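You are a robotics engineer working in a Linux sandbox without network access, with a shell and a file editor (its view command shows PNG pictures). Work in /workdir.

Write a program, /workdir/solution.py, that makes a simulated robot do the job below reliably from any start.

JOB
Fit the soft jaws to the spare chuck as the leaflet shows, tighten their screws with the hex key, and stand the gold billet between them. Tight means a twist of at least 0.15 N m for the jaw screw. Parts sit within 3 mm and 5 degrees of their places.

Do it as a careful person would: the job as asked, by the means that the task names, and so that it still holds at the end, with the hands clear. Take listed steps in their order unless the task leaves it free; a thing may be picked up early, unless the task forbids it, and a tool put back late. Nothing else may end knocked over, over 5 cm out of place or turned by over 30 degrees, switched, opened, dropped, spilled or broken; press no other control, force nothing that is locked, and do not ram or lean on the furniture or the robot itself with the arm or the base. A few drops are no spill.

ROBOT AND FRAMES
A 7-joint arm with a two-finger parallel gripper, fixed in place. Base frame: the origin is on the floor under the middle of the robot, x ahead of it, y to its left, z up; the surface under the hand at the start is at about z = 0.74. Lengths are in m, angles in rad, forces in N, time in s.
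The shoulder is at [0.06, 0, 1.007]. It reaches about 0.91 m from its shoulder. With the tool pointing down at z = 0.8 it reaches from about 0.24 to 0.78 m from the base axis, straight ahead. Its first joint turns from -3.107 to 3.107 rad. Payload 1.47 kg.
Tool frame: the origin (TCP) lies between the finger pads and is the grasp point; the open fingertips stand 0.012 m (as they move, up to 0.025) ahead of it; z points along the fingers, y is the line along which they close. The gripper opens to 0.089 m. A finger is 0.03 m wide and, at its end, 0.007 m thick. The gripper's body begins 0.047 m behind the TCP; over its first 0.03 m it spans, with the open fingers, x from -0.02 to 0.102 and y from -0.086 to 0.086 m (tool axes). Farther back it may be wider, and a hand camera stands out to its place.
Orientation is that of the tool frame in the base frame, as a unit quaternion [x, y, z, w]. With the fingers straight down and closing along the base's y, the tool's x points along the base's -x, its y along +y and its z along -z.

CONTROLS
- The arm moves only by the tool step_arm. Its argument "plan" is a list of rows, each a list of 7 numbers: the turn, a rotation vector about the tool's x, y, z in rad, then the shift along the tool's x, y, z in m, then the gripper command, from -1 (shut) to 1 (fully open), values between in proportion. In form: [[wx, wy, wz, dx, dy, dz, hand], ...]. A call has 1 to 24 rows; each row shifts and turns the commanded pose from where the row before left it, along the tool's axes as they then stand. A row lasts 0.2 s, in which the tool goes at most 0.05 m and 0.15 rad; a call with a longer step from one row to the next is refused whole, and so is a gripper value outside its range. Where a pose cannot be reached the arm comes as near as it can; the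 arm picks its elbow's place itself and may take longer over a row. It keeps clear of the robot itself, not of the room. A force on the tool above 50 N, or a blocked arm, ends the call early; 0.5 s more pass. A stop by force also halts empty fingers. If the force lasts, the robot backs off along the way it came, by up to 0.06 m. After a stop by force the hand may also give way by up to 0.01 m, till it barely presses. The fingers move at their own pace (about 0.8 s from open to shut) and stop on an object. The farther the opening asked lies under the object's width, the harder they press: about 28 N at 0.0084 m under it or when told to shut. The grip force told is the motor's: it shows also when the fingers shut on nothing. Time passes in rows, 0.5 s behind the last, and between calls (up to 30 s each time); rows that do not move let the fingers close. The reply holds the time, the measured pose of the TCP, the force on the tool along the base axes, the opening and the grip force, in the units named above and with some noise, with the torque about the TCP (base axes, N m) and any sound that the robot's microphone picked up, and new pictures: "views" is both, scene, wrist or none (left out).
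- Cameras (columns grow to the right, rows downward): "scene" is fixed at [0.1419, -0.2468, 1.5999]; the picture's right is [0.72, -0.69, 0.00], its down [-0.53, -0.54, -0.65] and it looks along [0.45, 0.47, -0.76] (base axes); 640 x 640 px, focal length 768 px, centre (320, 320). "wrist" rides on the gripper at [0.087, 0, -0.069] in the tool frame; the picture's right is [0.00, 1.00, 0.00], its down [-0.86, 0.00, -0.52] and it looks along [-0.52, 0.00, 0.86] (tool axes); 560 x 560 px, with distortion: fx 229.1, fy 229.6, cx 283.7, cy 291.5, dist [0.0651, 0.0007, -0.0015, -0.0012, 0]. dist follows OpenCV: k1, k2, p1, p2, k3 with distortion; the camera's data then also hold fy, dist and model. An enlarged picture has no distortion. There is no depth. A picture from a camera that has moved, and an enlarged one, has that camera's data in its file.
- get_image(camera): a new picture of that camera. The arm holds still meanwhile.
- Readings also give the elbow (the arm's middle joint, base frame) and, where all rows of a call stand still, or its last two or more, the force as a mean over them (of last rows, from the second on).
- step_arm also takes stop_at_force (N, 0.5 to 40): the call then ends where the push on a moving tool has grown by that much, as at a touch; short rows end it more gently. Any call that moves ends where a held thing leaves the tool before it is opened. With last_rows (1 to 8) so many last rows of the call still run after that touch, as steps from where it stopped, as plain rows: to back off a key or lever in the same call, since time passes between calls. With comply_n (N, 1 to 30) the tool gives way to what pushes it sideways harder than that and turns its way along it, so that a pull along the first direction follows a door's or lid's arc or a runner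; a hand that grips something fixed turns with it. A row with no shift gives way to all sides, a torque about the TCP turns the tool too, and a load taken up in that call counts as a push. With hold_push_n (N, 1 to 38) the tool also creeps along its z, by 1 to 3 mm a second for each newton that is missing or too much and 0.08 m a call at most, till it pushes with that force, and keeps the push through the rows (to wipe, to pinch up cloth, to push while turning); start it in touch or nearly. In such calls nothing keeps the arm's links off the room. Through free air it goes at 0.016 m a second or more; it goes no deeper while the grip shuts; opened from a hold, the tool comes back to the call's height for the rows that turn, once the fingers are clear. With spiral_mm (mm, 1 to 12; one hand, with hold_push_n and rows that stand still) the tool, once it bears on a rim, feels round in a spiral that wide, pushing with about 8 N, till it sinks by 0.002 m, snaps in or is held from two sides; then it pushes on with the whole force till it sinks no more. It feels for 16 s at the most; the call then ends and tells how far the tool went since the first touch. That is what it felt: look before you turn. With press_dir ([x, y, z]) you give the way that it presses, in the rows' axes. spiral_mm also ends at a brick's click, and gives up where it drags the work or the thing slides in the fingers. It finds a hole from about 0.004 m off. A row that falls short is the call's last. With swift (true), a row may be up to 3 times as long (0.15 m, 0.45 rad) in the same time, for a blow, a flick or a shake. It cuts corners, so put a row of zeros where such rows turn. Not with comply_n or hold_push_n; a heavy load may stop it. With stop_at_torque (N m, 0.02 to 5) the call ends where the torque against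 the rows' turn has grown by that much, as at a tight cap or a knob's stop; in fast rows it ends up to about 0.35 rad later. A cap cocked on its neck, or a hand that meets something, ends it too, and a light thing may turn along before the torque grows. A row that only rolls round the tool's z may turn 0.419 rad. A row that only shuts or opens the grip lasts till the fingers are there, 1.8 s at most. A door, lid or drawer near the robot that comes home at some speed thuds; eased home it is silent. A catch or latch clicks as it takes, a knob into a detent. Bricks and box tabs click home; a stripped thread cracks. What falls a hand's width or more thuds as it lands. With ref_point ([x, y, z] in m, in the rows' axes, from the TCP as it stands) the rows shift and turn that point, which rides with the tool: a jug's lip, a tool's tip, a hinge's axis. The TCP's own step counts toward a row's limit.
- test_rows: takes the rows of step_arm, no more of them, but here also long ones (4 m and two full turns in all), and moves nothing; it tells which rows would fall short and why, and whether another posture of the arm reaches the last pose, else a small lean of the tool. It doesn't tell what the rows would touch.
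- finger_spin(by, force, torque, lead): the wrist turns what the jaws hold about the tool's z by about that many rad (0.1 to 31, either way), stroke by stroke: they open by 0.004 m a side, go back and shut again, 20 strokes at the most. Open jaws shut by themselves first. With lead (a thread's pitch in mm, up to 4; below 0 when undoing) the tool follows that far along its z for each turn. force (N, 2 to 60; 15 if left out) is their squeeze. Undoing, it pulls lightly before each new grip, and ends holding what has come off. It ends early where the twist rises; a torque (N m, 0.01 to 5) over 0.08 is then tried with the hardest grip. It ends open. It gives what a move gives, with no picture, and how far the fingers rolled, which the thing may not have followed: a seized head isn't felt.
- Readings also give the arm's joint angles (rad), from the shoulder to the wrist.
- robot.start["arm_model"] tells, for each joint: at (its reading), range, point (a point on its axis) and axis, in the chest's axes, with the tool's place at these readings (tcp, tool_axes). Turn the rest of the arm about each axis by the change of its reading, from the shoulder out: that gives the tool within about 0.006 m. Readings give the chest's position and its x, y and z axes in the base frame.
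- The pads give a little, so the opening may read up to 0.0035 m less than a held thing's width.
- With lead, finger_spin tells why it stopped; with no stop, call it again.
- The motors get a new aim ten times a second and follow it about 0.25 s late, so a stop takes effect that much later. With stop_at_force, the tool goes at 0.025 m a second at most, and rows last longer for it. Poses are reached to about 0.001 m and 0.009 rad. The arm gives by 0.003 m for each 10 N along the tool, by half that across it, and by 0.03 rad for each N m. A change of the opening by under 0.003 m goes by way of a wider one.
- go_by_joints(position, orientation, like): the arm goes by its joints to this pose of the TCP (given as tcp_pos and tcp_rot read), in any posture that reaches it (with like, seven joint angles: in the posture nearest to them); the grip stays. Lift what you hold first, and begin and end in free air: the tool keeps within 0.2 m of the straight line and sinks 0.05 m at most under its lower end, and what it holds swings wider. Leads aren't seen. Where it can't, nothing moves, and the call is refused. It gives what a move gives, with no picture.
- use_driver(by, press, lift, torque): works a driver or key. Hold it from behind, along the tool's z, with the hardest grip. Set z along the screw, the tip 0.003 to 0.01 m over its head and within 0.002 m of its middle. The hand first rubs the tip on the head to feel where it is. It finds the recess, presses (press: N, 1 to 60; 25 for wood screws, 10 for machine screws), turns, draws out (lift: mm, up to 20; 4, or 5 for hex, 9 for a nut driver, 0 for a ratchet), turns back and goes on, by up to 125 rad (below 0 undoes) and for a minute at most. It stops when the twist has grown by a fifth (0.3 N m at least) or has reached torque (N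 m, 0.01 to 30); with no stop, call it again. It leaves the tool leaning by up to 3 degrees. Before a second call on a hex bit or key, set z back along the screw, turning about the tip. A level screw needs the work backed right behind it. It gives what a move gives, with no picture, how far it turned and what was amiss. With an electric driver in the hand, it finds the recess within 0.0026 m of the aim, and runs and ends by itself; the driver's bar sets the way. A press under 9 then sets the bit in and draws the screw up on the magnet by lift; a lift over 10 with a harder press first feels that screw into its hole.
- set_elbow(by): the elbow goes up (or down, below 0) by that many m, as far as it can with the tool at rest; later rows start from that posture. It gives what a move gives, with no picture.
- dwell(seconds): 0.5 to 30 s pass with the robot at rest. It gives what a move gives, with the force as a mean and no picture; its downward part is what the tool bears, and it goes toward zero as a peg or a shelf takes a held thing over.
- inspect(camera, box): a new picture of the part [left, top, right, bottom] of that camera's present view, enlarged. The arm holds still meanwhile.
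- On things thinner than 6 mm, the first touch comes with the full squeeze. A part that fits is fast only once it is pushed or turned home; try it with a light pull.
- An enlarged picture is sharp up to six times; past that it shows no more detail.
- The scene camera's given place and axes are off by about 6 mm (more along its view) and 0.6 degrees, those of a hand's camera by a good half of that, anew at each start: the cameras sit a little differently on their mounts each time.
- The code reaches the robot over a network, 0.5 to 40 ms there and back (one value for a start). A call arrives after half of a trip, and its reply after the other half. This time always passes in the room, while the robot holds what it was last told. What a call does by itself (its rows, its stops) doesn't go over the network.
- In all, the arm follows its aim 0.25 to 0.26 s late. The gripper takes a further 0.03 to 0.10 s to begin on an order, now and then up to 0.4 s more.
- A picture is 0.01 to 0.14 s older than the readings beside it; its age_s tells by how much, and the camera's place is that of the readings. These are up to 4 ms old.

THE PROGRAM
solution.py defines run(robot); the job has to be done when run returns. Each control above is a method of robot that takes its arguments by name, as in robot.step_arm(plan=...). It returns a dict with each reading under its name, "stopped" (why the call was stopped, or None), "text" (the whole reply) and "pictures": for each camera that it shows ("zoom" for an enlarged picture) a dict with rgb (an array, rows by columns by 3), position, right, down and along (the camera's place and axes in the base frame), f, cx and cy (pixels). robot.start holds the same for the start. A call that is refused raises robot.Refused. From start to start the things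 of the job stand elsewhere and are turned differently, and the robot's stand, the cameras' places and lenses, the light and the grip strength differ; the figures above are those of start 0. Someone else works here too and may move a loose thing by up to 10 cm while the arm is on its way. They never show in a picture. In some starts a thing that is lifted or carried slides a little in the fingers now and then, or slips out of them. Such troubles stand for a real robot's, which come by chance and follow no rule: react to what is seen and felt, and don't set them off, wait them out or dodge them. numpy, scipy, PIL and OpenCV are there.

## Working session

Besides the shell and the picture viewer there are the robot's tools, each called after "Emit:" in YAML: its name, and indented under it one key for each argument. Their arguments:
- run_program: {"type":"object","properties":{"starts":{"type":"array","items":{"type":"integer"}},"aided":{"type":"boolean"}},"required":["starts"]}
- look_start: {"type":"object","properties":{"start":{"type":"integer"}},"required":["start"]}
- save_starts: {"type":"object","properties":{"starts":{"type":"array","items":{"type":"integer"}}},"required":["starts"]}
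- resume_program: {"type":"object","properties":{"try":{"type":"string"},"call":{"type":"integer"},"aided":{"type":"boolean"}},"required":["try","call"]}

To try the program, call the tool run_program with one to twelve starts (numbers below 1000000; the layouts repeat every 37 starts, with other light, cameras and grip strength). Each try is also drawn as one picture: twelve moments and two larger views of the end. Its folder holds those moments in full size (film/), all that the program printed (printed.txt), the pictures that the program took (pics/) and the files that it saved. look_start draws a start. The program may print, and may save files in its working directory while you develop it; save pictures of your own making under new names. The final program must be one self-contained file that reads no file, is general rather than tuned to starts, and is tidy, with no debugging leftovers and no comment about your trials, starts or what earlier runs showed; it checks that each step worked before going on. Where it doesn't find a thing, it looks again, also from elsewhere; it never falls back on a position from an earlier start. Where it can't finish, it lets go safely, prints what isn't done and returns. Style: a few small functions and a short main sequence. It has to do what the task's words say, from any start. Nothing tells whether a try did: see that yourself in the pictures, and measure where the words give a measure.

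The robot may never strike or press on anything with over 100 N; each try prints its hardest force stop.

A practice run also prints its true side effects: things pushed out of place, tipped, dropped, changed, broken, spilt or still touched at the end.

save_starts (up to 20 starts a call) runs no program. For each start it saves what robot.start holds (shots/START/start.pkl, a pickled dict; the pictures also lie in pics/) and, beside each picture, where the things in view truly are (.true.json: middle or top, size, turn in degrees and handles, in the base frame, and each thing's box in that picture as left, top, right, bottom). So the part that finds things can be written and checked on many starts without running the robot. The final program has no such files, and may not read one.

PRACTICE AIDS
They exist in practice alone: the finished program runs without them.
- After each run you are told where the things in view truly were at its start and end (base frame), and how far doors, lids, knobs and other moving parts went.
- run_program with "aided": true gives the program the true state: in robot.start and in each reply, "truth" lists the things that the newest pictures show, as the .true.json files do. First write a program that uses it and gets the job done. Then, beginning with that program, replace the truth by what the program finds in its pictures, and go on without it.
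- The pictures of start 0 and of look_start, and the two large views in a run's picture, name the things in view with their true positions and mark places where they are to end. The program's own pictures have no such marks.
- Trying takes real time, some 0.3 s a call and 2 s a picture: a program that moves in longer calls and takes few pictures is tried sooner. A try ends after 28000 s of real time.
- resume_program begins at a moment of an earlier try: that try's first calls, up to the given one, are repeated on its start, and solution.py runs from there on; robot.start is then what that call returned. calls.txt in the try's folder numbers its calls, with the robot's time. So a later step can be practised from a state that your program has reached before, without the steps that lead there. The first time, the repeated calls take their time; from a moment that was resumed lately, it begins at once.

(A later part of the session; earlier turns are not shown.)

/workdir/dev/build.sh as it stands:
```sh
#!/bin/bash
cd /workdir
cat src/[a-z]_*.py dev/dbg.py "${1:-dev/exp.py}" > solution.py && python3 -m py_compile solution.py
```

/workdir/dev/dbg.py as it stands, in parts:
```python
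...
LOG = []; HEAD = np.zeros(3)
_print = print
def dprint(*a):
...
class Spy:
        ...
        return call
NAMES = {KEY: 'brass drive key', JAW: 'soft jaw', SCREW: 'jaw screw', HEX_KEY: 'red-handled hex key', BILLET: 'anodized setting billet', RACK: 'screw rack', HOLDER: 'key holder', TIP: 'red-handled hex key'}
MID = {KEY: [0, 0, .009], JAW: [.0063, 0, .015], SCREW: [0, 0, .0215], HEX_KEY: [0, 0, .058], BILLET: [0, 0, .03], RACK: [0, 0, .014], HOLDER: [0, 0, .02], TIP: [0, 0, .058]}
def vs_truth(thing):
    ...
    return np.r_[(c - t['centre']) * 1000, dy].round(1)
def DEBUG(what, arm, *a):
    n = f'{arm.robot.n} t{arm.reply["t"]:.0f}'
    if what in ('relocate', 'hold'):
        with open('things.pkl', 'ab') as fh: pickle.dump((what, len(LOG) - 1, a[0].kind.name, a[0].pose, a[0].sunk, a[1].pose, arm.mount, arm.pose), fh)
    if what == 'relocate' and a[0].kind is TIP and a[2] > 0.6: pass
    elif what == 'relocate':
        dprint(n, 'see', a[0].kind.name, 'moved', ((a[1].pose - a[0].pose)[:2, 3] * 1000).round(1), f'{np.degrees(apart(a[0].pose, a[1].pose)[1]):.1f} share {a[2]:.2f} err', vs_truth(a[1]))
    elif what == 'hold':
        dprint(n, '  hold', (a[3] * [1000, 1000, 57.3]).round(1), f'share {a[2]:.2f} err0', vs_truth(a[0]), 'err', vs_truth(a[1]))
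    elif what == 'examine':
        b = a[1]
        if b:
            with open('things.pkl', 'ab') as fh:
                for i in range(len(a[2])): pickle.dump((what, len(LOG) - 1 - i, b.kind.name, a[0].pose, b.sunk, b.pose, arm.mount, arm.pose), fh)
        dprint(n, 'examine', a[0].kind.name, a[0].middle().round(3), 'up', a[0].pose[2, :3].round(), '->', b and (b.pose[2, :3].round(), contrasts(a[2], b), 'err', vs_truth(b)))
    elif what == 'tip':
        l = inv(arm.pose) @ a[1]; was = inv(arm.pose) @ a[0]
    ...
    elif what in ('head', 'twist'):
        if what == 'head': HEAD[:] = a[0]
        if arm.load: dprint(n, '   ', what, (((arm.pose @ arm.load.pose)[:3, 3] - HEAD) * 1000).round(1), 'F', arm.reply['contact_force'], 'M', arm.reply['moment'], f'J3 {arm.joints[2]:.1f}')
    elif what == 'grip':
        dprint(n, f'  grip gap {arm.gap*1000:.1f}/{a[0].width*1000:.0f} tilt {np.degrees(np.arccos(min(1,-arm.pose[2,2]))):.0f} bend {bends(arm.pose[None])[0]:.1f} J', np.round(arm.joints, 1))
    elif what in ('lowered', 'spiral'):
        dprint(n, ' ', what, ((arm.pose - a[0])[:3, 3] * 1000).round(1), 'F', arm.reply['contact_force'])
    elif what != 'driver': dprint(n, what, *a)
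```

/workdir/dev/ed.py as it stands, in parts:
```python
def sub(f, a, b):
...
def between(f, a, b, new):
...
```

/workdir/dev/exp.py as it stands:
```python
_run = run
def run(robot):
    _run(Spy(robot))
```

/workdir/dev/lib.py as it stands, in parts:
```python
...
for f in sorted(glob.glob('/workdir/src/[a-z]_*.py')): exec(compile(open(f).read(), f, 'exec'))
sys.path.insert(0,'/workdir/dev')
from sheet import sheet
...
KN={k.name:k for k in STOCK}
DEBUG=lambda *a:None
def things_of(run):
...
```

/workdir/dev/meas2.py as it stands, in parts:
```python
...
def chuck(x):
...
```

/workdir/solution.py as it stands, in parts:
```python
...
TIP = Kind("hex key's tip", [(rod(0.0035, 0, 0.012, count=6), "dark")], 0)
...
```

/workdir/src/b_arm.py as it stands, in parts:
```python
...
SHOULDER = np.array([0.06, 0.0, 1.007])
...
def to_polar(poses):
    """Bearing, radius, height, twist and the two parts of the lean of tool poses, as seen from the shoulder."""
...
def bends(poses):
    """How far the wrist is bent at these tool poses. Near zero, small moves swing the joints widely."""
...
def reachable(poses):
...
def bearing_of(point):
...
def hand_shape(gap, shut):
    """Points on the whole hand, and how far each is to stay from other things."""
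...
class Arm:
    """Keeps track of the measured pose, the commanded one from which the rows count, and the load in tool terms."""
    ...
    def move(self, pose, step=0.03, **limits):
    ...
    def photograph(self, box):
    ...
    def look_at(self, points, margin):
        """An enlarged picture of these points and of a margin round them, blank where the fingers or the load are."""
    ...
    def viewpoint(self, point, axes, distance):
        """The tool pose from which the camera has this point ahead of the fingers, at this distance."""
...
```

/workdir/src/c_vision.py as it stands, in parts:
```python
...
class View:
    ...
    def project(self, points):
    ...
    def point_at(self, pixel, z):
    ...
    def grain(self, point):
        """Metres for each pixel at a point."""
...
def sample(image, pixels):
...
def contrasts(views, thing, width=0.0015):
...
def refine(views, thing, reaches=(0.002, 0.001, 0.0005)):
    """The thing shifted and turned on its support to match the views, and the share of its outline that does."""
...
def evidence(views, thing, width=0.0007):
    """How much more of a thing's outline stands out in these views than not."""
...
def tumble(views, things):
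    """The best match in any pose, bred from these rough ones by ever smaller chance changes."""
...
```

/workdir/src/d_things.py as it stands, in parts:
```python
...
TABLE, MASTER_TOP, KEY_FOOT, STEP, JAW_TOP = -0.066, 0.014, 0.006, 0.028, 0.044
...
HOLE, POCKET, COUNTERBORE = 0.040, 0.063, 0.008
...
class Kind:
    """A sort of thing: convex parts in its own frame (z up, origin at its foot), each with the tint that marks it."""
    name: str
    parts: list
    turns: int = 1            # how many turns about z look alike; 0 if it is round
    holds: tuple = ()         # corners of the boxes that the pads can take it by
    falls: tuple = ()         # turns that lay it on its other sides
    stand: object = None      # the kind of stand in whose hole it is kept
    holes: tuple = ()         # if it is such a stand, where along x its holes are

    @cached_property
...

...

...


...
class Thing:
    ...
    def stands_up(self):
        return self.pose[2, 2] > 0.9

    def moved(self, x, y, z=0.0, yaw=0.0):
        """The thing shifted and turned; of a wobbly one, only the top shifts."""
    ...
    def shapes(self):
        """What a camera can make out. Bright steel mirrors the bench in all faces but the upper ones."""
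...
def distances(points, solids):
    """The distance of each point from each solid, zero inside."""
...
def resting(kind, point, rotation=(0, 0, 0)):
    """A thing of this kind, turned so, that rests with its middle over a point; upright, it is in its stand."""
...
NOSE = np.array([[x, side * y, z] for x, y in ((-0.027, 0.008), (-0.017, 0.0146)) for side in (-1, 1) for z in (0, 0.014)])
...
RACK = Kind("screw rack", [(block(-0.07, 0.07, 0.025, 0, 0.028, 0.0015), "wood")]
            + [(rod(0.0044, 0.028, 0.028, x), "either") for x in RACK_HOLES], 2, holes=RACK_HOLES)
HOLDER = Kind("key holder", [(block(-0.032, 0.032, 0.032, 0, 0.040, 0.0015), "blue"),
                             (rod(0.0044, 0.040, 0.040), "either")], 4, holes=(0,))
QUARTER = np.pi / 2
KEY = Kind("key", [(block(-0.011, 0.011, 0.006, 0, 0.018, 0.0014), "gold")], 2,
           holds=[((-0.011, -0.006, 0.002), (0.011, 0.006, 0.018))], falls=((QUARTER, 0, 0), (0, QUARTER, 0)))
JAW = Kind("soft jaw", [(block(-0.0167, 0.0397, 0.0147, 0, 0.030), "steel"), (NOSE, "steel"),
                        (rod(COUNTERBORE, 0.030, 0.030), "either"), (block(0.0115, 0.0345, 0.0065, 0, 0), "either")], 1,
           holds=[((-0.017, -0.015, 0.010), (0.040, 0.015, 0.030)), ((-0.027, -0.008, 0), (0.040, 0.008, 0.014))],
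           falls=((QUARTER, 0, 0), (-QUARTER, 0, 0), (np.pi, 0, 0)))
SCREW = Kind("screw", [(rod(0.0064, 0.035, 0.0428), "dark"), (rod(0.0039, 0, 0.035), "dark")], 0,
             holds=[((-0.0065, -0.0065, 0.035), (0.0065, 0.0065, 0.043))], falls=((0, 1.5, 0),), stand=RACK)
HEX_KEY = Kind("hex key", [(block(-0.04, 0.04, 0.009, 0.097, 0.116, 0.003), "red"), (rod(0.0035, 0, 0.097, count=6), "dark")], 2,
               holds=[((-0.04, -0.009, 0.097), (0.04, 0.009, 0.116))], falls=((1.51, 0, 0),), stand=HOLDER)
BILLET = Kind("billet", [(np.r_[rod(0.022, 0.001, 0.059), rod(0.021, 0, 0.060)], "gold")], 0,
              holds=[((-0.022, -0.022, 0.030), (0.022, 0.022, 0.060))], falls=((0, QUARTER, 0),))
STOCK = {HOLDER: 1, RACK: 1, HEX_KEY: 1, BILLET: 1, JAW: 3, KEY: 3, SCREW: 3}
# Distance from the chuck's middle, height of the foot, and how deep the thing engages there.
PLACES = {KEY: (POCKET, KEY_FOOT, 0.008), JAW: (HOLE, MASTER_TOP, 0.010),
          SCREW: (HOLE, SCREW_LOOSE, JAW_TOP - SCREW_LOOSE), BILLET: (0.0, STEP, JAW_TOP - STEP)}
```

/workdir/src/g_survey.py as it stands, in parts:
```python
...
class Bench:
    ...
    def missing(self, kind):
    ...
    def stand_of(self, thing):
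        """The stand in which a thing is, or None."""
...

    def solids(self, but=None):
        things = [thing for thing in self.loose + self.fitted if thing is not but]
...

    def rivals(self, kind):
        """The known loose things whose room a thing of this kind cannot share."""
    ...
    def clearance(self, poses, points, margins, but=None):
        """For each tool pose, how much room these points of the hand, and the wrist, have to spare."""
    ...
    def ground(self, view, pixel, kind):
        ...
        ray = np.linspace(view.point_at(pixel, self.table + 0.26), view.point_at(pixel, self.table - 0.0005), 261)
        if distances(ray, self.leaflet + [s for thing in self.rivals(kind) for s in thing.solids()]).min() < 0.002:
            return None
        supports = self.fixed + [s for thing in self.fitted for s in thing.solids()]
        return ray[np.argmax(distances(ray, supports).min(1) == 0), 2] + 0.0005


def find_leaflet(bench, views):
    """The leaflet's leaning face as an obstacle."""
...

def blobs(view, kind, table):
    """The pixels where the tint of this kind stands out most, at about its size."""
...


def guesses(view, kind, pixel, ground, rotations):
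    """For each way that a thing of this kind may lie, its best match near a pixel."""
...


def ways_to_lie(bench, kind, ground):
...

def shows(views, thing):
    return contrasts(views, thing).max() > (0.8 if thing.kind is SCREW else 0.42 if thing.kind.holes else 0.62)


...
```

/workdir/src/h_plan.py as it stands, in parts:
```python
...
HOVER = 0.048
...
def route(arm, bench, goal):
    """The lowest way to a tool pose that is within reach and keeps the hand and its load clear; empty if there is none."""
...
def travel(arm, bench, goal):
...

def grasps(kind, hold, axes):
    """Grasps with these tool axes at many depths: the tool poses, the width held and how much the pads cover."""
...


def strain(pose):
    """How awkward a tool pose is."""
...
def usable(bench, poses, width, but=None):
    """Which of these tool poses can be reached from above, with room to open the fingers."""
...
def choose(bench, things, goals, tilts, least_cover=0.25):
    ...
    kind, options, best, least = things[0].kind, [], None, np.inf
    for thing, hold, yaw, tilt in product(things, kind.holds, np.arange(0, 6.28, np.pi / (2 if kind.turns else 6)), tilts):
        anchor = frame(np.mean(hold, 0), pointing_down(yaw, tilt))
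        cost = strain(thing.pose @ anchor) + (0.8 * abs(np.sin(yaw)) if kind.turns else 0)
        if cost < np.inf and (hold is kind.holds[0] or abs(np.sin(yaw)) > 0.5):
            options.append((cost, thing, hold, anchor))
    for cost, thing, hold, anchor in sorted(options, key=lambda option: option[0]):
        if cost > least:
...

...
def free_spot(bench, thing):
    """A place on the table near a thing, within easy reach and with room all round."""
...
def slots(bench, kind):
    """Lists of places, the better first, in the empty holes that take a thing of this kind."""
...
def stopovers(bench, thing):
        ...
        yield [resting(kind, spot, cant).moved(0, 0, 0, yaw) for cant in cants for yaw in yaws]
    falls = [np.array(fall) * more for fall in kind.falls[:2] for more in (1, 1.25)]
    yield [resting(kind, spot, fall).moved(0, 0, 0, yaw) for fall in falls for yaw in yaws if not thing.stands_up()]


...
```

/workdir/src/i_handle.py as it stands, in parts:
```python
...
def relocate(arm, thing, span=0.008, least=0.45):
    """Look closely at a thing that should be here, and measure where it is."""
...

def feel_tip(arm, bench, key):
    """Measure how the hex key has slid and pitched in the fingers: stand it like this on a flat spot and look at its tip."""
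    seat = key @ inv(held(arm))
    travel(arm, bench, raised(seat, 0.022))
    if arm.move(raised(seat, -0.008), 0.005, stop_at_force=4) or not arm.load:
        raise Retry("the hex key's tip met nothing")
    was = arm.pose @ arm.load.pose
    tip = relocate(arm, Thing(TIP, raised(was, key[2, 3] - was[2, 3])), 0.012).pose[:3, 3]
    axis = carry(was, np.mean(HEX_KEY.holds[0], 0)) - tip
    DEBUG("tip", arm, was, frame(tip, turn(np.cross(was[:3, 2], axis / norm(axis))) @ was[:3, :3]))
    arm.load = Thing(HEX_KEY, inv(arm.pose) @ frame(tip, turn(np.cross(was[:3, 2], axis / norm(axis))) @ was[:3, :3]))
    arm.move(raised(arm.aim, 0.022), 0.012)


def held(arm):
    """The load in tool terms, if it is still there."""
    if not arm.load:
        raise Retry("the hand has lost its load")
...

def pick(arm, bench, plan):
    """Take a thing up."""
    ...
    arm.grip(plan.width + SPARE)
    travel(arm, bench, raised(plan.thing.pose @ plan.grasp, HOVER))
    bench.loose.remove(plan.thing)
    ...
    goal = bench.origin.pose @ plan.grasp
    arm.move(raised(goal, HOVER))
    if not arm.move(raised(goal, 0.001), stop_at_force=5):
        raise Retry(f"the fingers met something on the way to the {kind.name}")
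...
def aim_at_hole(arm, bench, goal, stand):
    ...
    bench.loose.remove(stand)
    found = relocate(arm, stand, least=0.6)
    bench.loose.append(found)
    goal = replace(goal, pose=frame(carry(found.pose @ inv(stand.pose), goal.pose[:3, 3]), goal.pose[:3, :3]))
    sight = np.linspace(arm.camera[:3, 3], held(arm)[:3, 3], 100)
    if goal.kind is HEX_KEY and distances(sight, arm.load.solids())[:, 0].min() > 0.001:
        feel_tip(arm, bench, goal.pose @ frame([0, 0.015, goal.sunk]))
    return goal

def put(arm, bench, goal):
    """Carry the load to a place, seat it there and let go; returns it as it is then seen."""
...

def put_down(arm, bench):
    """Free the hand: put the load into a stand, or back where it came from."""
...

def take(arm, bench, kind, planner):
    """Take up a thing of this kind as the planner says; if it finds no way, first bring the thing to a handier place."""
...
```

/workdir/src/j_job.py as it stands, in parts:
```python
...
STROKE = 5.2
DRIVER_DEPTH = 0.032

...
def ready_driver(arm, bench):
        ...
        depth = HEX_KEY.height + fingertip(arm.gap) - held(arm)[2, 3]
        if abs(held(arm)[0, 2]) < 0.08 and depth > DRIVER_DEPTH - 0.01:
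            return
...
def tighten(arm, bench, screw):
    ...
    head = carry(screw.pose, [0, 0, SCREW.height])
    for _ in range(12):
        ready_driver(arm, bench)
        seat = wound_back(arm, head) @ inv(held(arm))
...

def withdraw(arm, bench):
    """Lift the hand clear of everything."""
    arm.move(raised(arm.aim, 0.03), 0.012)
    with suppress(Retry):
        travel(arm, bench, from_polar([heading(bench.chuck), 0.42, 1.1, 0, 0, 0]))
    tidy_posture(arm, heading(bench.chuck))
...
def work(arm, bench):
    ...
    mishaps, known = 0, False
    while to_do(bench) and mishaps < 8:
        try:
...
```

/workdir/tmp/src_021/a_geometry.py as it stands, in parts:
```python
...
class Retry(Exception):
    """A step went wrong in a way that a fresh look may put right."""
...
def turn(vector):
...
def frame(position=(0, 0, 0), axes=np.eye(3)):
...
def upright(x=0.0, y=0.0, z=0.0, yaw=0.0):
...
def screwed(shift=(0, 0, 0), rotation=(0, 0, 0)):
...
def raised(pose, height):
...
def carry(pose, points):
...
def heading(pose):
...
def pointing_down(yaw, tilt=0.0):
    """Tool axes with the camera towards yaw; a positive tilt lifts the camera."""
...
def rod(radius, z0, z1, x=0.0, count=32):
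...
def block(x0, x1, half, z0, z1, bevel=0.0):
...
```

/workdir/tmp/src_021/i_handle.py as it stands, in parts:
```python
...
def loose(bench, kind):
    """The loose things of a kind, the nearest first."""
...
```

```bash
cd /workdir && cp -r src tmp/src_024mid && cat > tmp/e1.py <<'EOF'
import sys; sys.path.insert(0,'/workdir/dev')
from ed import *
# ---- things
sub('src/d_things.py', '''    holds: tuple = ()         # corners of the boxes that the pads can take it by
''', '''    holds: tuple = ()         # the boxes that the pads can take it by: two corners, and the turns of the closing line
    flips: bool = False       # whether its two ends look alike
''')
sub('src/d_things.py', '''        return self.pose[2, 2] > 0.9
''', '''        return self.pose[2, 2] > 0.98 or self.wobbly

    def plain(self):
        """Of the frames in which the thing looks the same, the one nearest to upright; lying, its top faces the robot."""
        pose = self.pose
        if self.kind.flips and pose[:3, 2] @ (SHOULDER + [0, 0, 3] - pose[:3, 3]) < 0:
            pose = pose @ screwed([0, 0, self.kind.height], [np.pi, 0, 0])
        if not self.kind.turns:
            pose = pose @ upright(yaw=np.arctan2(-pose[2, 1], -pose[2, 0]))
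        return replace(self, pose=pose)
''')
between('src/d_things.py', 'QUARTER = np.pi / 2', 'STOCK =', '''QUARTER = np.pi / 2
ALONG_X, ALONG_Y = [(0, 0, QUARTER), (0, 0, -QUARTER)], [(0, 0, 0), (0, 0, np.pi)]
ALONG_Z, ALL_ROUND = [(QUARTER, 0, 0), (-QUARTER, 0, 0)], [(0, 0, k * np.pi / 6) for k in range(12)]
KEY = Kind("key", [(block(-0.011, 0.011, 0.006, 0, 0.018, 0.0014), "gold")], 2, flips=True,
           holds=[((-0.011, -0.006, 0.002), (0.011, 0.006, 0.018), ALONG_Y + ALONG_X),
                  ((-0.011, -0.006, 0), (0.011, 0.006, 0.018), ALONG_Z)],
           falls=((QUARTER, 0, 0), (0, QUARTER, 0)))
JAW = Kind("soft jaw", [(block(-0.0167, 0.0397, 0.0147, 0, 0.030), "steel"), (NOSE, "steel"),
                        (rod(COUNTERBORE, 0.030, 0.030), "either"), (block(0.0115, 0.0345, 0.0065, 0, 0), "either")], 1,
           holds=[((-0.017, -0.015, 0.010), (0.040, 0.015, 0.030), ALONG_Y + ALONG_X),
                  ((-0.027, -0.008, 0), (0.040, 0.008, 0.014), ALONG_X),
                  ((-0.017, -0.015, 0), (0.040, 0.015, 0.030), ALONG_Z)],
           falls=((QUARTER, 0, 0), (-QUARTER, 0, 0), (np.pi, 0, 0), (0, QUARTER, 0)))
SCREW = Kind("screw", [(rod(0.0064, 0.035, 0.0428), "dark"), (rod(0.0039, 0, 0.035), "dark")], 0, stand=RACK,
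             holds=[((-0.0065, -0.0065, 0.035), (0.0065, 0.0065, 0.043), ALL_ROUND)], falls=((0, 1.5, 0),))
HEX_KEY = Kind("hex key", [(block(-0.04, 0.04, 0.009, 0.097, 0.116, 0.003), "red"),
                           (rod(0.0035, 0, 0.097, count=6), "dark")], 2, stand=HOLDER,
               holds=[((-0.04, -0.009, 0.097), (0.04, 0.009, 0.116), ALONG_Y + ALONG_X)], falls=((1.51, 0, 0),))
SHAFT = Kind("hex key", HEX_KEY.parts[1:], 0)
BILLET = Kind("billet", [(np.r_[rod(0.022, 0.001, 0.059), rod(0.021, 0, 0.060)], "gold")], 0, flips=True,
              holds=[((-0.022, -0.022, 0.030), (0.022, 0.022, 0.060), ALL_ROUND)], falls=((0, QUARTER, 0),))
''')
# ---- planning
sub('src/h_plan.py', '''def grasps(kind, hold, axes):''', '''def visit(arm, bench, poses):
    """Go to the first of these tool poses that is easy to get to; False if there is none."""
    good = reachable(poses) & (bends(poses) > 0.35) & (bench.clearance(poses, *hand_shape(arm.gap, arm.gap)) > 0.02)
    path = next(filter(len, (route(arm, bench, pose) for pose in poses[good])), [])
    return len(path) and arm.follow(path)


def grasps(kind, hold, axes):''')
sub('src/h_plan.py', '''    for thing, hold, yaw, tilt in product(things, kind.holds, np.arange(0, 6.28, np.pi / (2 if kind.turns else 6)), tilts):
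        anchor = frame(np.mean(hold, 0), pointing_down(yaw, tilt))
        cost = strain(thing.pose @ anchor) + (0.8 * abs(np.sin(yaw)) if kind.turns else 0)
        if cost < np.inf and (hold is kind.holds[0] or abs(np.sin(yaw)) > 0.5):
            options.append((cost, thing, hold, anchor))
''', '''    for thing, (*hold, closings), tilt in product(things, kind.holds, tilts):
        for closing in closings:
            anchor = frame(np.mean(hold, 0), turn(closing) @ pointing_down(0, tilt))
            cost = strain(thing.pose @ anchor) + 0.8 * (kind.turns and closing not in ALONG_Y)
            if cost < np.inf:
                options.append((cost, thing, hold, anchor))
''')
sub('src/h_plan.py', '''    falls = [np.array(fall) * more for fall in kind.falls[:2] for more in (1, 1.25)]
    yield [resting(kind, spot, fall).moved(0, 0, 0, yaw) for fall in falls for yaw in yaws if not thing.stands_up()]
''', '''    if not thing.stands_up():
        lying = [resting(kind, spot, np.array(fall) * more) for fall in kind.falls[:2] for more in (1, 1.25)]
        yield [t.moved(0, 0, 0, bearing_of(spot) + yaw - np.arctan2(-t.pose[1, 2], -t.pose[0, 2]))
               for t in lying for yaw in (0.5, -0.5, 0.9, -0.9)]
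        lying = [resting(kind, spot, Rotation.from_matrix(thing.pose[:3, :3]).as_rotvec())] + lying
        yield [t.moved(0, 0, 0, yaw) for t in lying for yaw in yaws]
''')
# ---- survey
between('src/g_survey.py', 'def blobs(view, kind, table):', 'def guesses(', '''def glow(view, kind, table):
    """How much the tint of this kind stands out round each pixel, at about its size, and that size in pixels."""
    corners, tint = kind.parts[0]
    size = np.sqrt(np.prod(np.sort(np.ptp(corners, axis=0))[1:])) / view.grain(view.point_at(view.centre, table))
    image = np.nan_to_num(view.tint(tint) - np.nanmedian(view.tint(tint)))
    image = np.clip(image, 0, 0.4) if kind.holes else image
    return cv2.GaussianBlur(image, (0, 0), 0.35 * size) - cv2.GaussianBlur(image, (0, 0), 1.0 * size), size


def blobs(image, size):
    """The peaks of a glow, the highest first."""
    peaks = np.argwhere((image == cv2.dilate(image, np.ones((int(size) | 1,) * 2))) & (image > 0.05))
    return [peak[::-1] + 0.5 for peak in sorted(peaks, key=lambda peak: -image[tuple(peak)])]


def sightings(bench, views, kind):
    """View, pixel and height of the support for each blob of this kind; a fallen thing may lie higher than it seems."""
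    glows = [glow(view, kind, bench.table) for view in views]
    for view, own in zip(views, glows):
        grounds = [(pixel, bench.ground(view, pixel, kind)) for pixel in blobs(*own)]
        for pixel, z in [(pixel, z) for pixel, z in grounds if z and ways_to_lie(bench, kind, z)][:8]:
            yield view, pixel, z
            ray = np.linspace(view.point_at(pixel, z), view.point_at(pixel, bench.chuck[2, 3] + 0.17), 100)
            agreed = sum(np.nan_to_num(sample(image, other.project(ray)[None])[0]) for other, (image, _) in zip(views, glows))
            level = ray[agreed.argmax(), 2] - np.ptp(kind.parts[0][0], axis=0).min() / 2
            if kind in bench.handled and level > z + 0.015 and agreed.max() > 1.3 * agreed[0]:
                yield view, pixel, level


''')
between('src/g_survey.py', 'def shows(views, thing):', None, '''def shows(views, thing, allowance=0.0):
    return contrasts(views, thing).max() + allowance > (0.8 if thing.kind is SCREW else 0.42 if thing.kind.holes else 0.62)


def spot(bench, views, kind):
    """The things of this kind in these views that lie clear of all things known so far, the clearest first.

    Of a kind that may have fallen, poor matches count too.
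    """
    matches = [refine([view], guess, (0.003, 0.0015))[0] for view, pixel, z in sightings(bench, views, kind)
               for guess in guesses(view, kind, pixel, z, ways_to_lie(bench, kind, z))]
    things = []
    for thing in sorted(matches, key=lambda thing: -np.maximum(contrasts(views, thing) - 0.3, 0).sum()):
        taken = [s for other in bench.rivals(kind) + bench.fitted + things for s in other.solids()]
        free = not taken or distances(thing.middle(), taken).min() > 0.005
        if free and (shows(views, thing, 0.3) if kind in bench.handled else shows(views, thing) and bench.bears(thing)):
            things.append(thing)
    return things


def close_views(arm, bench, thing):
    """Close pictures of a thing from two sides."""
    middle, views = thing.middle(), []
    for side in (1, -1):
        poses = [arm.viewpoint(middle, pointing_down(bearing_of(middle) + side * twist, tilt), distance)
                 for distance in (0.24, 0.32) for twist, tilt in ((1.3, 0.7), (0.8, 0.7), (0.4, 0.8), (1.3, 0.2), (0.5, 1.0))]
        if visit(arm, bench, np.array(poses)):
            views.append(arm.look_at(thing.corners(), max(0.025, 0.45 * thing.kind.height)))
    return views


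def make_out(bench, views, stray):
    """How a stray thing lies: in a place on the chuck, flat on a support or, if that matches clearly better, leaning."""
    kind, ground = stray.kind, bench.table if stray.sunk else stray.corners()[:, 2].min()
    options = [guess for view in views for guess in guesses(
        view, kind, view.project(stray.shapes()[0][0].mean(0)), ground, ways_to_lie(bench, kind, ground))]
    options += [place for place in bench.places(kind) if norm(place.middle() - stray.middle()) < 0.03]
    options = [refine(views, option, (0.003, 0.0015, 0.0007))[0] for option in options]
    flat = [option for option in options if bench.bears(option)]
    leaning = tumble(views, options)
    return max(flat + [leaning], key=lambda thing: evidence(views, thing) - (thing is leaning) * abs(evidence(views, thing)) / 10)


def examine(arm, bench, stray):
    """Note how a stray thing lies, if it is one."""
    views = close_views(arm, bench, stray)
    thing = views and make_out(bench, views, stray).plain()
    DEBUG("examine", arm, stray, thing, views, bench)
    if thing and shows(views, thing) and distances(thing.middle(), bench.fixed).min() > 0:
        places = [place for place in bench.places(thing.kind) if sits(thing, place)]
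        bench.fitted += places
        bench.loose += [] if places else [thing]


def sits(thing, place):
    """Whether a thing is in a place, within 3 mm and 5 degrees."""
    turns = thing.kind.turns
    error = inv(place.pose) @ thing.pose
    return norm(error[:3, 3]) < 0.003 and error[2, 2] > np.cos(0.087) and np.cos(turns * heading(error)) >= np.cos(turns * 0.087)


def overviews(arm, bench, places):
    """Pictures from high over these places of the bench."""
    for x, y in places:
        point = carry(bench.chuck, [x, y, TABLE])
        ways = [(heading(bench.chuck), 0.35), (bearing_of(point), 0.6), (bearing_of(point), 0.85)]
        if visit(arm, bench, np.array([arm.viewpoint(point, pointing_down(*way), 0.42) for way in ways])):
            yield arm.photograph([114, 5, 454, 345])


def survey(arm, bench):
    """Check the known things and find the others; where one stays missing, look from further places."""
    views = []
    for places in ([(0, 0.24), (0, 0), (0.1, -0.28), (-0.06, -0.26)],
                   [(0.1, -0.4), (-0.2, -0.42), (-0.22, 0), (-0.2, 0.42), (0.1, 0.38), (0.13, 0.05)]):
        views += overviews(arm, bench, places)
        bench.leaflet = bench.leaflet or [find_leaflet(bench, views)]
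        DEBUG("survey", arm, bench, views)
        bench.loose = [thing for thing in bench.loose if not thing.kind.holes and shows(views, thing)]
        for kind in filter(bench.missing, sorted(STOCK, key=lambda kind: kind in bench.handled)):
            for thing in spot(bench, views, kind)[:5]:
                if bench.missing(kind):
                    examine(arm, bench, thing) if kind in bench.handled else bench.loose.append(thing)
        if not any(map(bench.missing, STOCK)):
            return


''')
sub('src/g_survey.py', '''    def solids(self, but=None):''', '''    def bears(self, thing):
        """False for a thing that is sunk where there is no hole for it."""
        stand = self.stand_of(thing)
        return not thing.sunk or thing.pose[2, 3] > self.chuck[2, 3] or bool(stand and stand.kind is thing.kind.stand)

    def solids(self, but=None):''')
sub('src/g_survey.py', '''        if distances(ray, self.leaflet + [s for thing in self.rivals(kind) for s in thing.solids()]).min() < 0.002:
            return None
''', '''        rivals = [s for thing in self.rivals(kind) for s in thing.solids()]
        if distances(ray[:210 if kind in self.handled else None], self.leaflet).min() < 0.002:
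            return None
        if rivals and distances(ray, rivals).min() < 0.002:
            return None
''')
# ---- handling
between('src/i_handle.py', 'def feel_tip(', 'def held(', '''def feel_tip(arm, bench, key):
    """Measure how the hex key has slid and pitched in the fingers: stand it like this on a flat spot and look at its tip."""
    seat = key @ inv(held(arm))
    travel(arm, bench, raised(seat, 0.022))
    if arm.move(raised(seat, -0.008), 0.005, stop_at_force=4):
        raise Retry("the hex key's tip met nothing")
    was = arm.pose @ held(arm)
    was = raised(was, key[2, 3] - was[2, 3])
    arm.load = Thing(HEX_KEY, inv(arm.pose) @ was)
    tip = relocate(arm, Thing(SHAFT, was), 0.014, 0.15).pose[:3, 3]
    axis = carry(was, HEX_KEY.parts[0][0].mean(0)) - tip
    arm.load = Thing(HEX_KEY, inv(arm.pose) @ frame(tip, turn(np.cross(was[:3, 2], axis / norm(axis))) @ was[:3, :3]))
    DEBUG("tip", arm, was, arm.pose @ arm.load.pose)
    arm.move(raised(arm.aim, 0.022), 0.012)


''')
sub('src/i_handle.py', '''def pick(arm, bench, plan):''', '''def backed(pose, height):
    """A tool pose drawn back as near to straight up as the flat of the fingers allows."""
    return frame(height * (np.array([0, 0, 1]) - pose[2, 1] * pose[:3, 1])) @ pose


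def pick(arm, bench, plan):''')
sub('src/i_handle.py', "travel(arm, bench, raised(plan.thing.pose @ plan.grasp, HOVER))", "travel(arm, bench, backed(plan.thing.pose @ plan.grasp, HOVER))")
sub('src/i_handle.py', '''    arm.move(raised(goal, HOVER))
    if not arm.move(raised(goal, 0.001), stop_at_force=5):''', '''    arm.move(backed(goal, HOVER))
    if not arm.move(backed(goal, 0.001), stop_at_force=5):''')
sub('src/i_handle.py', '''    found = relocate(arm, stand, least=0.6)
    bench.loose.append(found)
''', '''    try:
        found = relocate(arm, stand, least=0.6)
    except Retry:
        bench.loose += spot(bench, [arm.look_at(stand.corners(), 0.11)], stand.kind)[:1]
        raise
    bench.loose.append(found)
''')
between('src/i_handle.py', 'def put_down(', 'def take(', '''def havens(arm, bench):
    """The best place for the load in a stand, where it came from, and on a free spot of the table, as far as there is one."""
    load = Thing(arm.load.kind, arm.pose @ arm.load.pose)
    anywhere = resting(load.kind, free_spot(bench, load), Rotation.from_matrix(load.pose[:3, :3]).as_rotvec())
    for places in [*slots(bench, load.kind), [bench.origin] * (not bench.origin.sunk),
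                   [anywhere.moved(0, 0, 0, yaw) for yaw in np.arange(0, 6.28, 0.5)]]:
        seats = {place: place.pose @ inv(arm.load.pose) for place in places}
        places = [place for place in places if strain(seats[place]) < np.inf and usable(bench, seats[place][None], arm.gap)[0]]
        if places:
            yield min(places, key=lambda place: strain(seats[place]))


def put_down(arm, bench):
    """Free the hand, with two tries at each place."""
    for attempt in range(8):
        for place in list(havens(arm, bench))[:attempt // 2 + 1][-1:]:
            try:
                return bench.loose.append(put(arm, bench, place))
            except Retry:
                if not arm.load:
                    raise
    raise Retry(f"there is no place to put the {arm.load.kind.name} down")


''')
sub('src/j_job.py', '''                withdraw(arm, bench)
                survey(arm, bench)
                if arm.load:
                    put_down(arm, bench)
''', '''                if arm.load:
                    put_down(arm, bench)
                withdraw(arm, bench)
                survey(arm, bench)
''')
sub('src/j_job.py', 'DRIVER_DEPTH = 0.032', 'DRIVER_DEPTH = 0.033')
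sub('src/j_job.py', 'depth > DRIVER_DEPTH - 0.01:', 'depth > DRIVER_DEPTH - 0.016:')
sub('src/j_job.py', 'for _ in range(12):\n        ready_driver', 'for _ in range(16):\n        ready_driver')
sub('src/j_job.py', 'mishaps < 8', 'mishaps < 10')
# ---- debug
sub('dev/dbg.py', "TIP: 'red-handled hex key'", "SHAFT: 'red-handled hex key'")
sub('dev/dbg.py', "TIP: [0, 0, .058]", "SHAFT: [0, 0, .058]")
sub('dev/dbg.py', "a[0].kind is TIP and a[2] > 0.6", "a[0].kind is SHAFT and a[2] > 0.3")
sub('dev/dbg.py', "pickle.dump((what, len(LOG) - 1, a[0].kind.name, a[0].pose", "pickle.dump((what, len(LOG) - 1, 'shaft' if a[0].kind is SHAFT else a[0].kind.name, a[0].pose")
between('dev/dbg.py', "    elif what == 'examine':", "    elif what == 'tip':", '''    elif what == 'survey':
        with open('cases.pkl', 'ab') as fh: pickle.dump(('survey', list(range(len(LOG)))[-400:], [v.told for v in a[1]], dump(a[0]), arm.mount), fh)
    elif what == 'examine':
        b = a[1]
        if b:
            with open('things.pkl', 'ab') as fh:
                for i in range(len(a[2])): pickle.dump((what, len(LOG) - 1 - i, b.kind.name, a[0].pose, b.sunk, b.pose, arm.mount, arm.pose), fh)
            with open('cases.pkl', 'ab') as fh: pickle.dump(('examine', list(range(len(LOG)))[-len(a[2]):], flat(a[0]), flat(b), dump(a[3]), arm.mount), fh)
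        dprint(n, 'examine', a[0].kind.name, ((inv(a[3].chuck) @ frame(a[0].middle()))[:3, 3] * 1000).round(), 'up', a[0].pose[2, :3].round(), '->', *([b.pose[2, :3].round(2), contrasts(a[2], b), 'err', vs_truth(b)] if b else []))
''')
sub('dev/dbg.py', "def DEBUG(", '''def flat(t): return t.kind.name, t.pose, t.sunk, t.wobbly
def dump(b): return dict(chuck=b.chuck, leaflet=b.leaflet, loose=[flat(t) for t in b.loose], fitted=[flat(t) for t in b.fitted], handled=[k.name for k in b.handled], key_yaw=b.key_yaw)
_follow = Arm.follow
def follow(self, path, **limits):
    ok = _follow(self, path, **limits)
    if not ok and not self.reply['stopped']:
        dprint(self.robot.n, 'SHORT', (inv(self.pose) @ path[-1])[:3, 3].round(3), len(path), 'polar', to_polar(self.pose[None])[0], 'J', np.round(self.joints, 1), [l for l in self.reply['text'].split('\\n') if 'short' in l or 'reach' in l])
    return ok
Arm.follow = follow
def DEBUG(''')
sub('dev/lib.py', "DEBUG=lambda", "KN['shaft']=SHAFT\nDEBUG=lambda")
EOF
python3 tmp/e1.py && : > dev/exp.py && dev/build.sh && cd dev && cat tsurvey.py && timeout 500 python3 tplan.py 0 11 23
```

```text
from lib import *
NAMES={'brass drive key':KEY,'soft jaw':JAW,'jaw screw':SCREW,'red-handled hex key':HEX_KEY,'anodized setting billet':BILLET,'screw rack':RACK,'key holder':HOLDER}
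for r in sys.argv[1:]:
    L=load(r); M,F=pickle.load(open(f'../runs/{r}/cal2.pkl','rb'))
    t=time.time()
    views=[View(l['pic'],M) for l in (L[7:10] if 'joints' in L[0] else L[6:9])]
    truth={(t['name'],tuple(t['centre'])):t for l in L for t in l['truth']}.values()
    b=Bench(Thing(CHUCK,F)); b.leaflet=[find_leaflet(b,views)]; line_=r+' '
    for kind,n in STOCK.items():
        f=spot(b,views,kind); T=[t for t in truth if NAMES.get(t['name']) is kind]
        b.loose+=f[:n]
        for i,th in enumerate(f[:n]):
            t_=min(T,key=lambda t:norm(th.middle()-t['centre'])); d=norm(th.middle()-t_['centre'])*1000
            dy=(np.degrees(heading(th.pose))-t_['yaw']+180/kind.turns)%(360/kind.turns)-180/kind.turns if kind.turns else 0
            if d>4 or abs(dy)>11 or (kind.holes and contrasts(views,th).max()<0.56): line_+=f'{kind.name[:7] if not kind.holes else kind.name[-4:]}{i}({d:.1f},{dy:.0f},c{contrasts(views,th).max():.2f}) '
        if len(f)<n: line_+=f'{kind.name} N={len(f)} '
    pickle.dump((F,b.leaflet,[(th.kind.name,th.pose,th.sunk) for th in b.loose]),open(f'../tmp/layout{int(r.split("start")[1])%37}.pkl','wb'))
    print(line_,f'{time.time()-t:.0f}s',flush=True)
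0 r0.604: key[S t5/5 w12 d15 c0] sof[S t45/45 w30 d15 c0] wrist 0.612 room 0.068  16s
11 r0.630: hex[S t30/30 w80 d26 c0] wrist 0.637 room 0.068 hex[t30/30 w80 d26 c0]  24s
23 r0.594: hex[S t20/20 w18 d29 c0] wrist 0.603 room 0.068  16s
```

Emit:
run_program:
  starts: [0,1,11,17]
  aided: true

```text
start 0: the program crashed; ended at 85 s after 44 calls; force stops 0; side effects: none; picture: runs/025_start0/film.png
truly, at the start (base frame, m): brass drive key middle [0.555, 0.365, 0.749], turned -109.0 degrees; soft jaw middle [0.635, 0.329, 0.755], turned 17.0 degrees; brass drive key middle [0.461, 0.37, 0.749], turned -32.0 degrees; soft jaw middle [0.806, 0.417, 0.755], turned -2.0 degrees; brass drive key middle [0.713, 0.339, 0.749], turned -1.0 degrees; soft jaw middle [0.661, 0.432, 0.755], turned 13.0 degrees; anodized setting billet middle [0.716, -0.028, 0.77], turned -66.0 degrees; jaw screw middle [0.545, -0.023, 0.767], turned -67.0 degrees; jaw screw middle [0.564, -0.065, 0.767], turned -67.0 degrees; jaw screw middle [0.582, -0.107, 0.767], turned -67.0 degrees
truly, at the end (base frame, m): brass drive key middle [0.555, 0.365, 0.749], turned -109.0 degrees; soft jaw middle [0.635, 0.329, 0.755], turned 17.0 degrees; brass drive key middle [0.461, 0.37, 0.749], turned -32.0 degrees; soft jaw middle [0.806, 0.417, 0.755], turned -2.0 degrees; brass drive key middle [0.713, 0.339, 0.749], turned -1.0 degrees; soft jaw middle [0.661, 0.432, 0.755], turned 13.0 degrees; anodized setting billet middle [0.716, -0.028, 0.77], turned -66.0 degrees; jaw screw middle [0.545, -0.023, 0.767], turned -67.0 degrees; jaw screw middle [0.564, -0.065, 0.767], turned -67.0 degrees; jaw screw middle [0.582, -0.107, 0.767], turned -67.0 degrees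; leaflet middle [0.87, 0.16, 0.873], turned -88.0 degrees; screw rack middle [0.564, -0.065, 0.754], turned -67.0 degrees
Traceback (most recent call last):
  File "solution.py", line 1340, in run
    work(arm, bench)
    ~~~~^^^^^^^^^^^^
  File "solution.py", line 1330, in work
    step(arm, bench, *arguments)
    ~~~~^^^^^^^^^^^^^^^^^^^^^^^^
  File "solution.py", line 1223, in fit_part
    place = take(arm, bench, kind, lambda things: choose(bench, things, variants(bench.places(kind)), SMALL_TILTS, 0.35))
  File "solution.py", line 1206, in take
    pick(arm, bench, plan)
    ~~~~^^^^^^^^^^^^^^^^^^
  File "solution.py", line 1094, in pick
    bench.origin = relocate(arm, plan.thing)
                   ~~~~~~~~^^^^^^^^^^^^^^^^^
  File "solution.py", line 1053, in relocate
    DEBUG("relocate", arm, thing, found, share)
    ~~~~~^^^^^^^^^^^^^^^^^^^^^^^^^^^^^^^^^^^^^^
  File "solution.py", line 1394, in DEBUG
    dprint(n, 'see', a[0].kind.name, 'moved', ((a[1].pose - a[0].pose)[:2, 3] * 1000).round(1), f'{np.degrees(apart(a[0].pose, a[1].pose)[1]):.1f} share {a[2]:.2f} err', vs_truth(a[1]))
                                                                                                                                                                          ~~~~~~~~^^^^^^
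  File "solution.py", line 1374, in vs_truth
    T = [t for t in (LOG[-1]['truth'] or []) if t['name'] == NAMES[thing.kind]]
                     ~~~^^^^
IndexError: list index out of range

start 1: the program crashed; ended at 87 s after 44 calls; force stops 0; side effects: none; picture: runs/025_start1/film.png
truly, at the start (base frame, m): brass drive key middle [0.42, 0.369, 0.749], turned 61.0 degrees; soft jaw middle [0.702, 0.386, 0.755], turned 17.0 degrees; brass drive key middle [0.533, 0.423, 0.749], turned -13.0 degrees; soft jaw middle [0.611, 0.442, 0.755], turned -34.0 degrees; brass drive key middle [0.516, 0.459, 0.749], turned -8.0 degrees; soft jaw middle [0.547, 0.572, 0.755], turned 2.0 degrees; anodized setting billet middle [0.705, 0.04, 0.77], turned 9.0 degrees; jaw screw middle [0.562, 0.052, 0.767], turned -57.0 degrees; jaw screw middle [0.587, 0.014, 0.767], turned -57.0 degrees; jaw screw middle [0.612, -0.025, 0.767], turned -57.0 degrees; screw rack middle [0.587, 0.014, 0.754], turned -57.0 degrees
truly, at the end (base frame, m): brass drive key middle [0.42, 0.369, 0.749], turned 61.0 degrees; soft jaw middle [0.702, 0.386, 0.755], turned 17.0 degrees; brass drive key middle [0.533, 0.423, 0.749], turned -13.0 degrees; soft jaw middle [0.611, 0.442, 0.755], turned -34.0 degrees; brass drive key middle [0.516, 0.459, 0.749], turned -8.0 degrees; soft jaw middle [0.547, 0.572, 0.755], turned 2.0 degrees; anodized setting billet middle [0.705, 0.04, 0.77], turned 9.0 degrees; jaw screw middle [0.562, 0.052, 0.767], turned -57.0 degrees; jaw screw middle [0.587, 0.014, 0.767], turned -57.0 degrees; jaw screw middle [0.612, -0.025, 0.767], turned -57.0 degrees; screw rack middle [0.587, 0.014, 0.754], turned -57.0 degrees
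Traceback (most recent call last):
  File "solution.py", line 1340, in run
    work(arm, bench)
    ~~~~^^^^^^^^^^^^
  File "solution.py", line 1330, in work
    step(arm, bench, *arguments)
    ~~~~^^^^^^^^^^^^^^^^^^^^^^^^
  File "solution.py", line 1223, in fit_part
    place = take(arm, bench, kind, lambda things: choose(bench, things, variants(bench.places(kind)), SMALL_TILTS, 0.35))
  File "solution.py", line 1206, in take
    pick(arm, bench, plan)
    ~~~~^^^^^^^^^^^^^^^^^^
  File "solution.py", line 1094, in pick
    bench.origin = relocate(arm, plan.thing)
                   ~~~~~~~~^^^^^^^^^^^^^^^^^
  File "solution.py", line 1053, in relocate
    DEBUG("relocate", arm, thing, found, share)
    ~~~~~^^^^^^^^^^^^^^^^^^^^^^^^^^^^^^^^^^^^^^
  File "solution.py", line 1394, in DEBUG
    dprint(n, 'see', a[0].kind.name, 'moved', ((a[1].pose - a[0].pose)[:2, 3] * 1000).round(1), f'{np.degrees(apart(a[0].pose, a[1].pose)[1]):.1f} share {a[2]:.2f} err', vs_truth(a[1]))
                                                                                                                                                                          ~~~~~~~~^^^^^^
  File "solution.py", line 1374, in vs_truth
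    T = [t for t in (LOG[-1]['truth'] or []) if t['name'] == NAMES[thing.kind]]
                     ~~~^^^^
IndexError: list index out of range

start 11: the program crashed; ended at 83 s after 44 calls; force stops 0; side effects: none; picture: runs/025_start11/film.png
truly, at the start (base frame, m): brass drive key middle [0.565, 0.166, 0.749], turned 9.0 degrees; soft jaw middle [0.721, 0.22, 0.755], turned -9.0 degrees; brass drive key middle [0.645, 0.263, 0.749], turned -20.0 degrees; soft jaw middle [0.731, 0.275, 0.755], turned 0.0 degrees; brass drive key middle [0.601, 0.294, 0.749], turned 108.0 degrees; soft jaw middle [0.73, 0.33, 0.755], turned 1.0 degrees; anodized setting billet middle [0.73, -0.167, 0.77], turned -155.0 degrees; jaw screw middle [0.614, -0.211, 0.767], turned -66.0 degrees; jaw screw middle [0.632, -0.253, 0.767], turned -66.0 degrees; jaw screw middle [0.651, -0.295, 0.767], turned -66.0 degrees; screw rack middle [0.632, -0.253, 0.754], turned -66.0 degrees
truly, at the end (base frame, m): brass drive key middle [0.565, 0.166, 0.749], turned 9.0 degrees; soft jaw middle [0.721, 0.22, 0.755], turned -9.0 degrees; brass drive key middle [0.645, 0.263, 0.749], turned -20.0 degrees; soft jaw middle [0.731, 0.275, 0.755], turned 0.0 degrees; brass drive key middle [0.601, 0.294, 0.749], turned 108.0 degrees; soft jaw middle [0.73, 0.33, 0.755], turned 1.0 degrees; anodized setting billet middle [0.73, -0.167, 0.77], turned -155.0 degrees; jaw screw middle [0.651, -0.295, 0.767], turned -66.0 degrees; leaflet middle [0.931, 0.078, 0.873], turned -76.0 degrees; screw rack middle [0.632, -0.253, 0.754], turned -66.0 degrees
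Traceback (most recent call last):
  File "solution.py", line 1340, in run
    work(arm, bench)
    ~~~~^^^^^^^^^^^^
  File "solution.py", line 1330, in work
    step(arm, bench, *arguments)
    ~~~~^^^^^^^^^^^^^^^^^^^^^^^^
  File "solution.py", line 1223, in fit_part
    place = take(arm, bench, kind, lambda things: choose(bench, things, variants(bench.places(kind)), SMALL_TILTS, 0.35))
  File "solution.py", line 1206, in take
    pick(arm, bench, plan)
    ~~~~^^^^^^^^^^^^^^^^^^
  File "solution.py", line 1094, in pick
    bench.origin = relocate(arm, plan.thing)
                   ~~~~~~~~^^^^^^^^^^^^^^^^^
  File "solution.py", line 1053, in relocate
    DEBUG("relocate", arm, thing, found, share)
    ~~~~~^^^^^^^^^^^^^^^^^^^^^^^^^^^^^^^^^^^^^^
  File "solution.py", line 1394, in DEBUG
    dprint(n, 'see', a[0].kind.name, 'moved', ((a[1].pose - a[0].pose)[:2, 3] * 1000).round(1), f'{np.degrees(apart(a[0].pose, a[1].pose)[1]):.1f} share {a[2]:.2f} err', vs_truth(a[1]))
                                                                                                                                                                          ~~~~~~~~^^^^^^
  File "solution.py", line 1374, in vs_truth
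    T = [t for t in (LOG[-1]['truth'] or []) if t['name'] == NAMES[thing.kind]]
                     ~~~^^^^
IndexError: list index out of range

start 17: the program crashed; ended at 86 s after 44 calls; force stops 0; side effects: none; picture: runs/025_start17/film.png
truly, at the start (base frame, m): brass drive key middle [0.465, 0.398, 0.749], turned 8.0 degrees; soft jaw middle [0.601, 0.466, 0.755], turned -17.0 degrees; brass drive key middle [0.582, 0.556, 0.749], turned 2.0 degrees; soft jaw middle [0.672, 0.547, 0.755], turned 4.0 degrees; brass drive key middle [0.414, 0.545, 0.749], turned 43.0 degrees; soft jaw middle [0.621, 0.648, 0.755], turned -10.0 degrees; anodized setting billet middle [0.64, 0.058, 0.77], turned -85.0 degrees; jaw screw middle [0.501, 0.071, 0.767], turned -93.0 degrees; jaw screw middle [0.499, 0.025, 0.767], turned -93.0 degrees; jaw screw middle [0.497, -0.021, 0.767], turned -93.0 degrees; screw rack middle [0.499, 0.025, 0.754], turned -93.0 degrees
truly, at the end (base frame, m): brass drive key middle [0.465, 0.398, 0.749], turned 8.0 degrees; soft jaw middle [0.601, 0.466, 0.755], turned -17.0 degrees; brass drive key middle [0.582, 0.556, 0.749], turned 2.0 degrees; soft jaw middle [0.672, 0.547, 0.755], turned 4.0 degrees; brass drive key middle [0.414, 0.545, 0.749], turned 43.0 degrees; soft jaw middle [0.621, 0.648, 0.755], turned -10.0 degrees; anodized setting billet middle [0.64, 0.058, 0.77], turned -85.0 degrees; jaw screw middle [0.501, 0.071, 0.767], turned -93.0 degrees; jaw screw middle [0.499, 0.025, 0.767], turned -93.0 degrees; jaw screw middle [0.497, -0.021, 0.767], turned -93.0 degrees
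Traceback (most recent call last):
  File "solution.py", line 1340, in run
    work(arm, bench)
    ~~~~^^^^^^^^^^^^
  File "solution.py", line 1330, in work
    step(arm, bench, *arguments)
    ~~~~^^^^^^^^^^^^^^^^^^^^^^^^
  File "solution.py", line 1223, in fit_part
    place = take(arm, bench, kind, lambda things: choose(bench, things, variants(bench.places(kind)), SMALL_TILTS, 0.35))
  File "solution.py", line 1206, in take
    pick(arm, bench, plan)
    ~~~~^^^^^^^^^^^^^^^^^^
  File "solution.py", line 1094, in pick
    bench.origin = relocate(arm, plan.thing)
                   ~~~~~~~~^^^^^^^^^^^^^^^^^
  File "solution.py", line 1053, in relocate
    DEBUG("relocate", arm, thing, found, share)
    ~~~~~^^^^^^^^^^^^^^^^^^^^^^^^^^^^^^^^^^^^^^
  File "solution.py", line 1394, in DEBUG
    dprint(n, 'see', a[0].kind.name, 'moved', ((a[1].pose - a[0].pose)[:2, 3] * 1000).round(1), f'{np.degrees(apart(a[0].pose, a[1].pose)[1]):.1f} share {a[2]:.2f} err', vs_truth(a[1]))
                                                                                                                                                                          ~~~~~~~~^^^^^^
  File "solution.py", line 1374, in vs_truth
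    T = [t for t in (LOG[-1]['truth'] or []) if t['name'] == NAMES[thing.kind]]
                     ~~~^^^^
IndexError: list index out of range
```

```bash
cd /workdir && cat >> dev/dbg.py <<'EOF'
_run = run
def run(robot):
    import traceback
    try: _run(Spy(robot))
    except Exception as e:
        dprint(traceback.format_exc()); _print('CRASH', repr(e), traceback.extract_tb(e.__traceback__)[-1][1:3])
EOF
dev/build.sh; python3 -m pyflakes solution.py 2>&1 | head -5
```

```text
python3.13: No module named pyflakes
```

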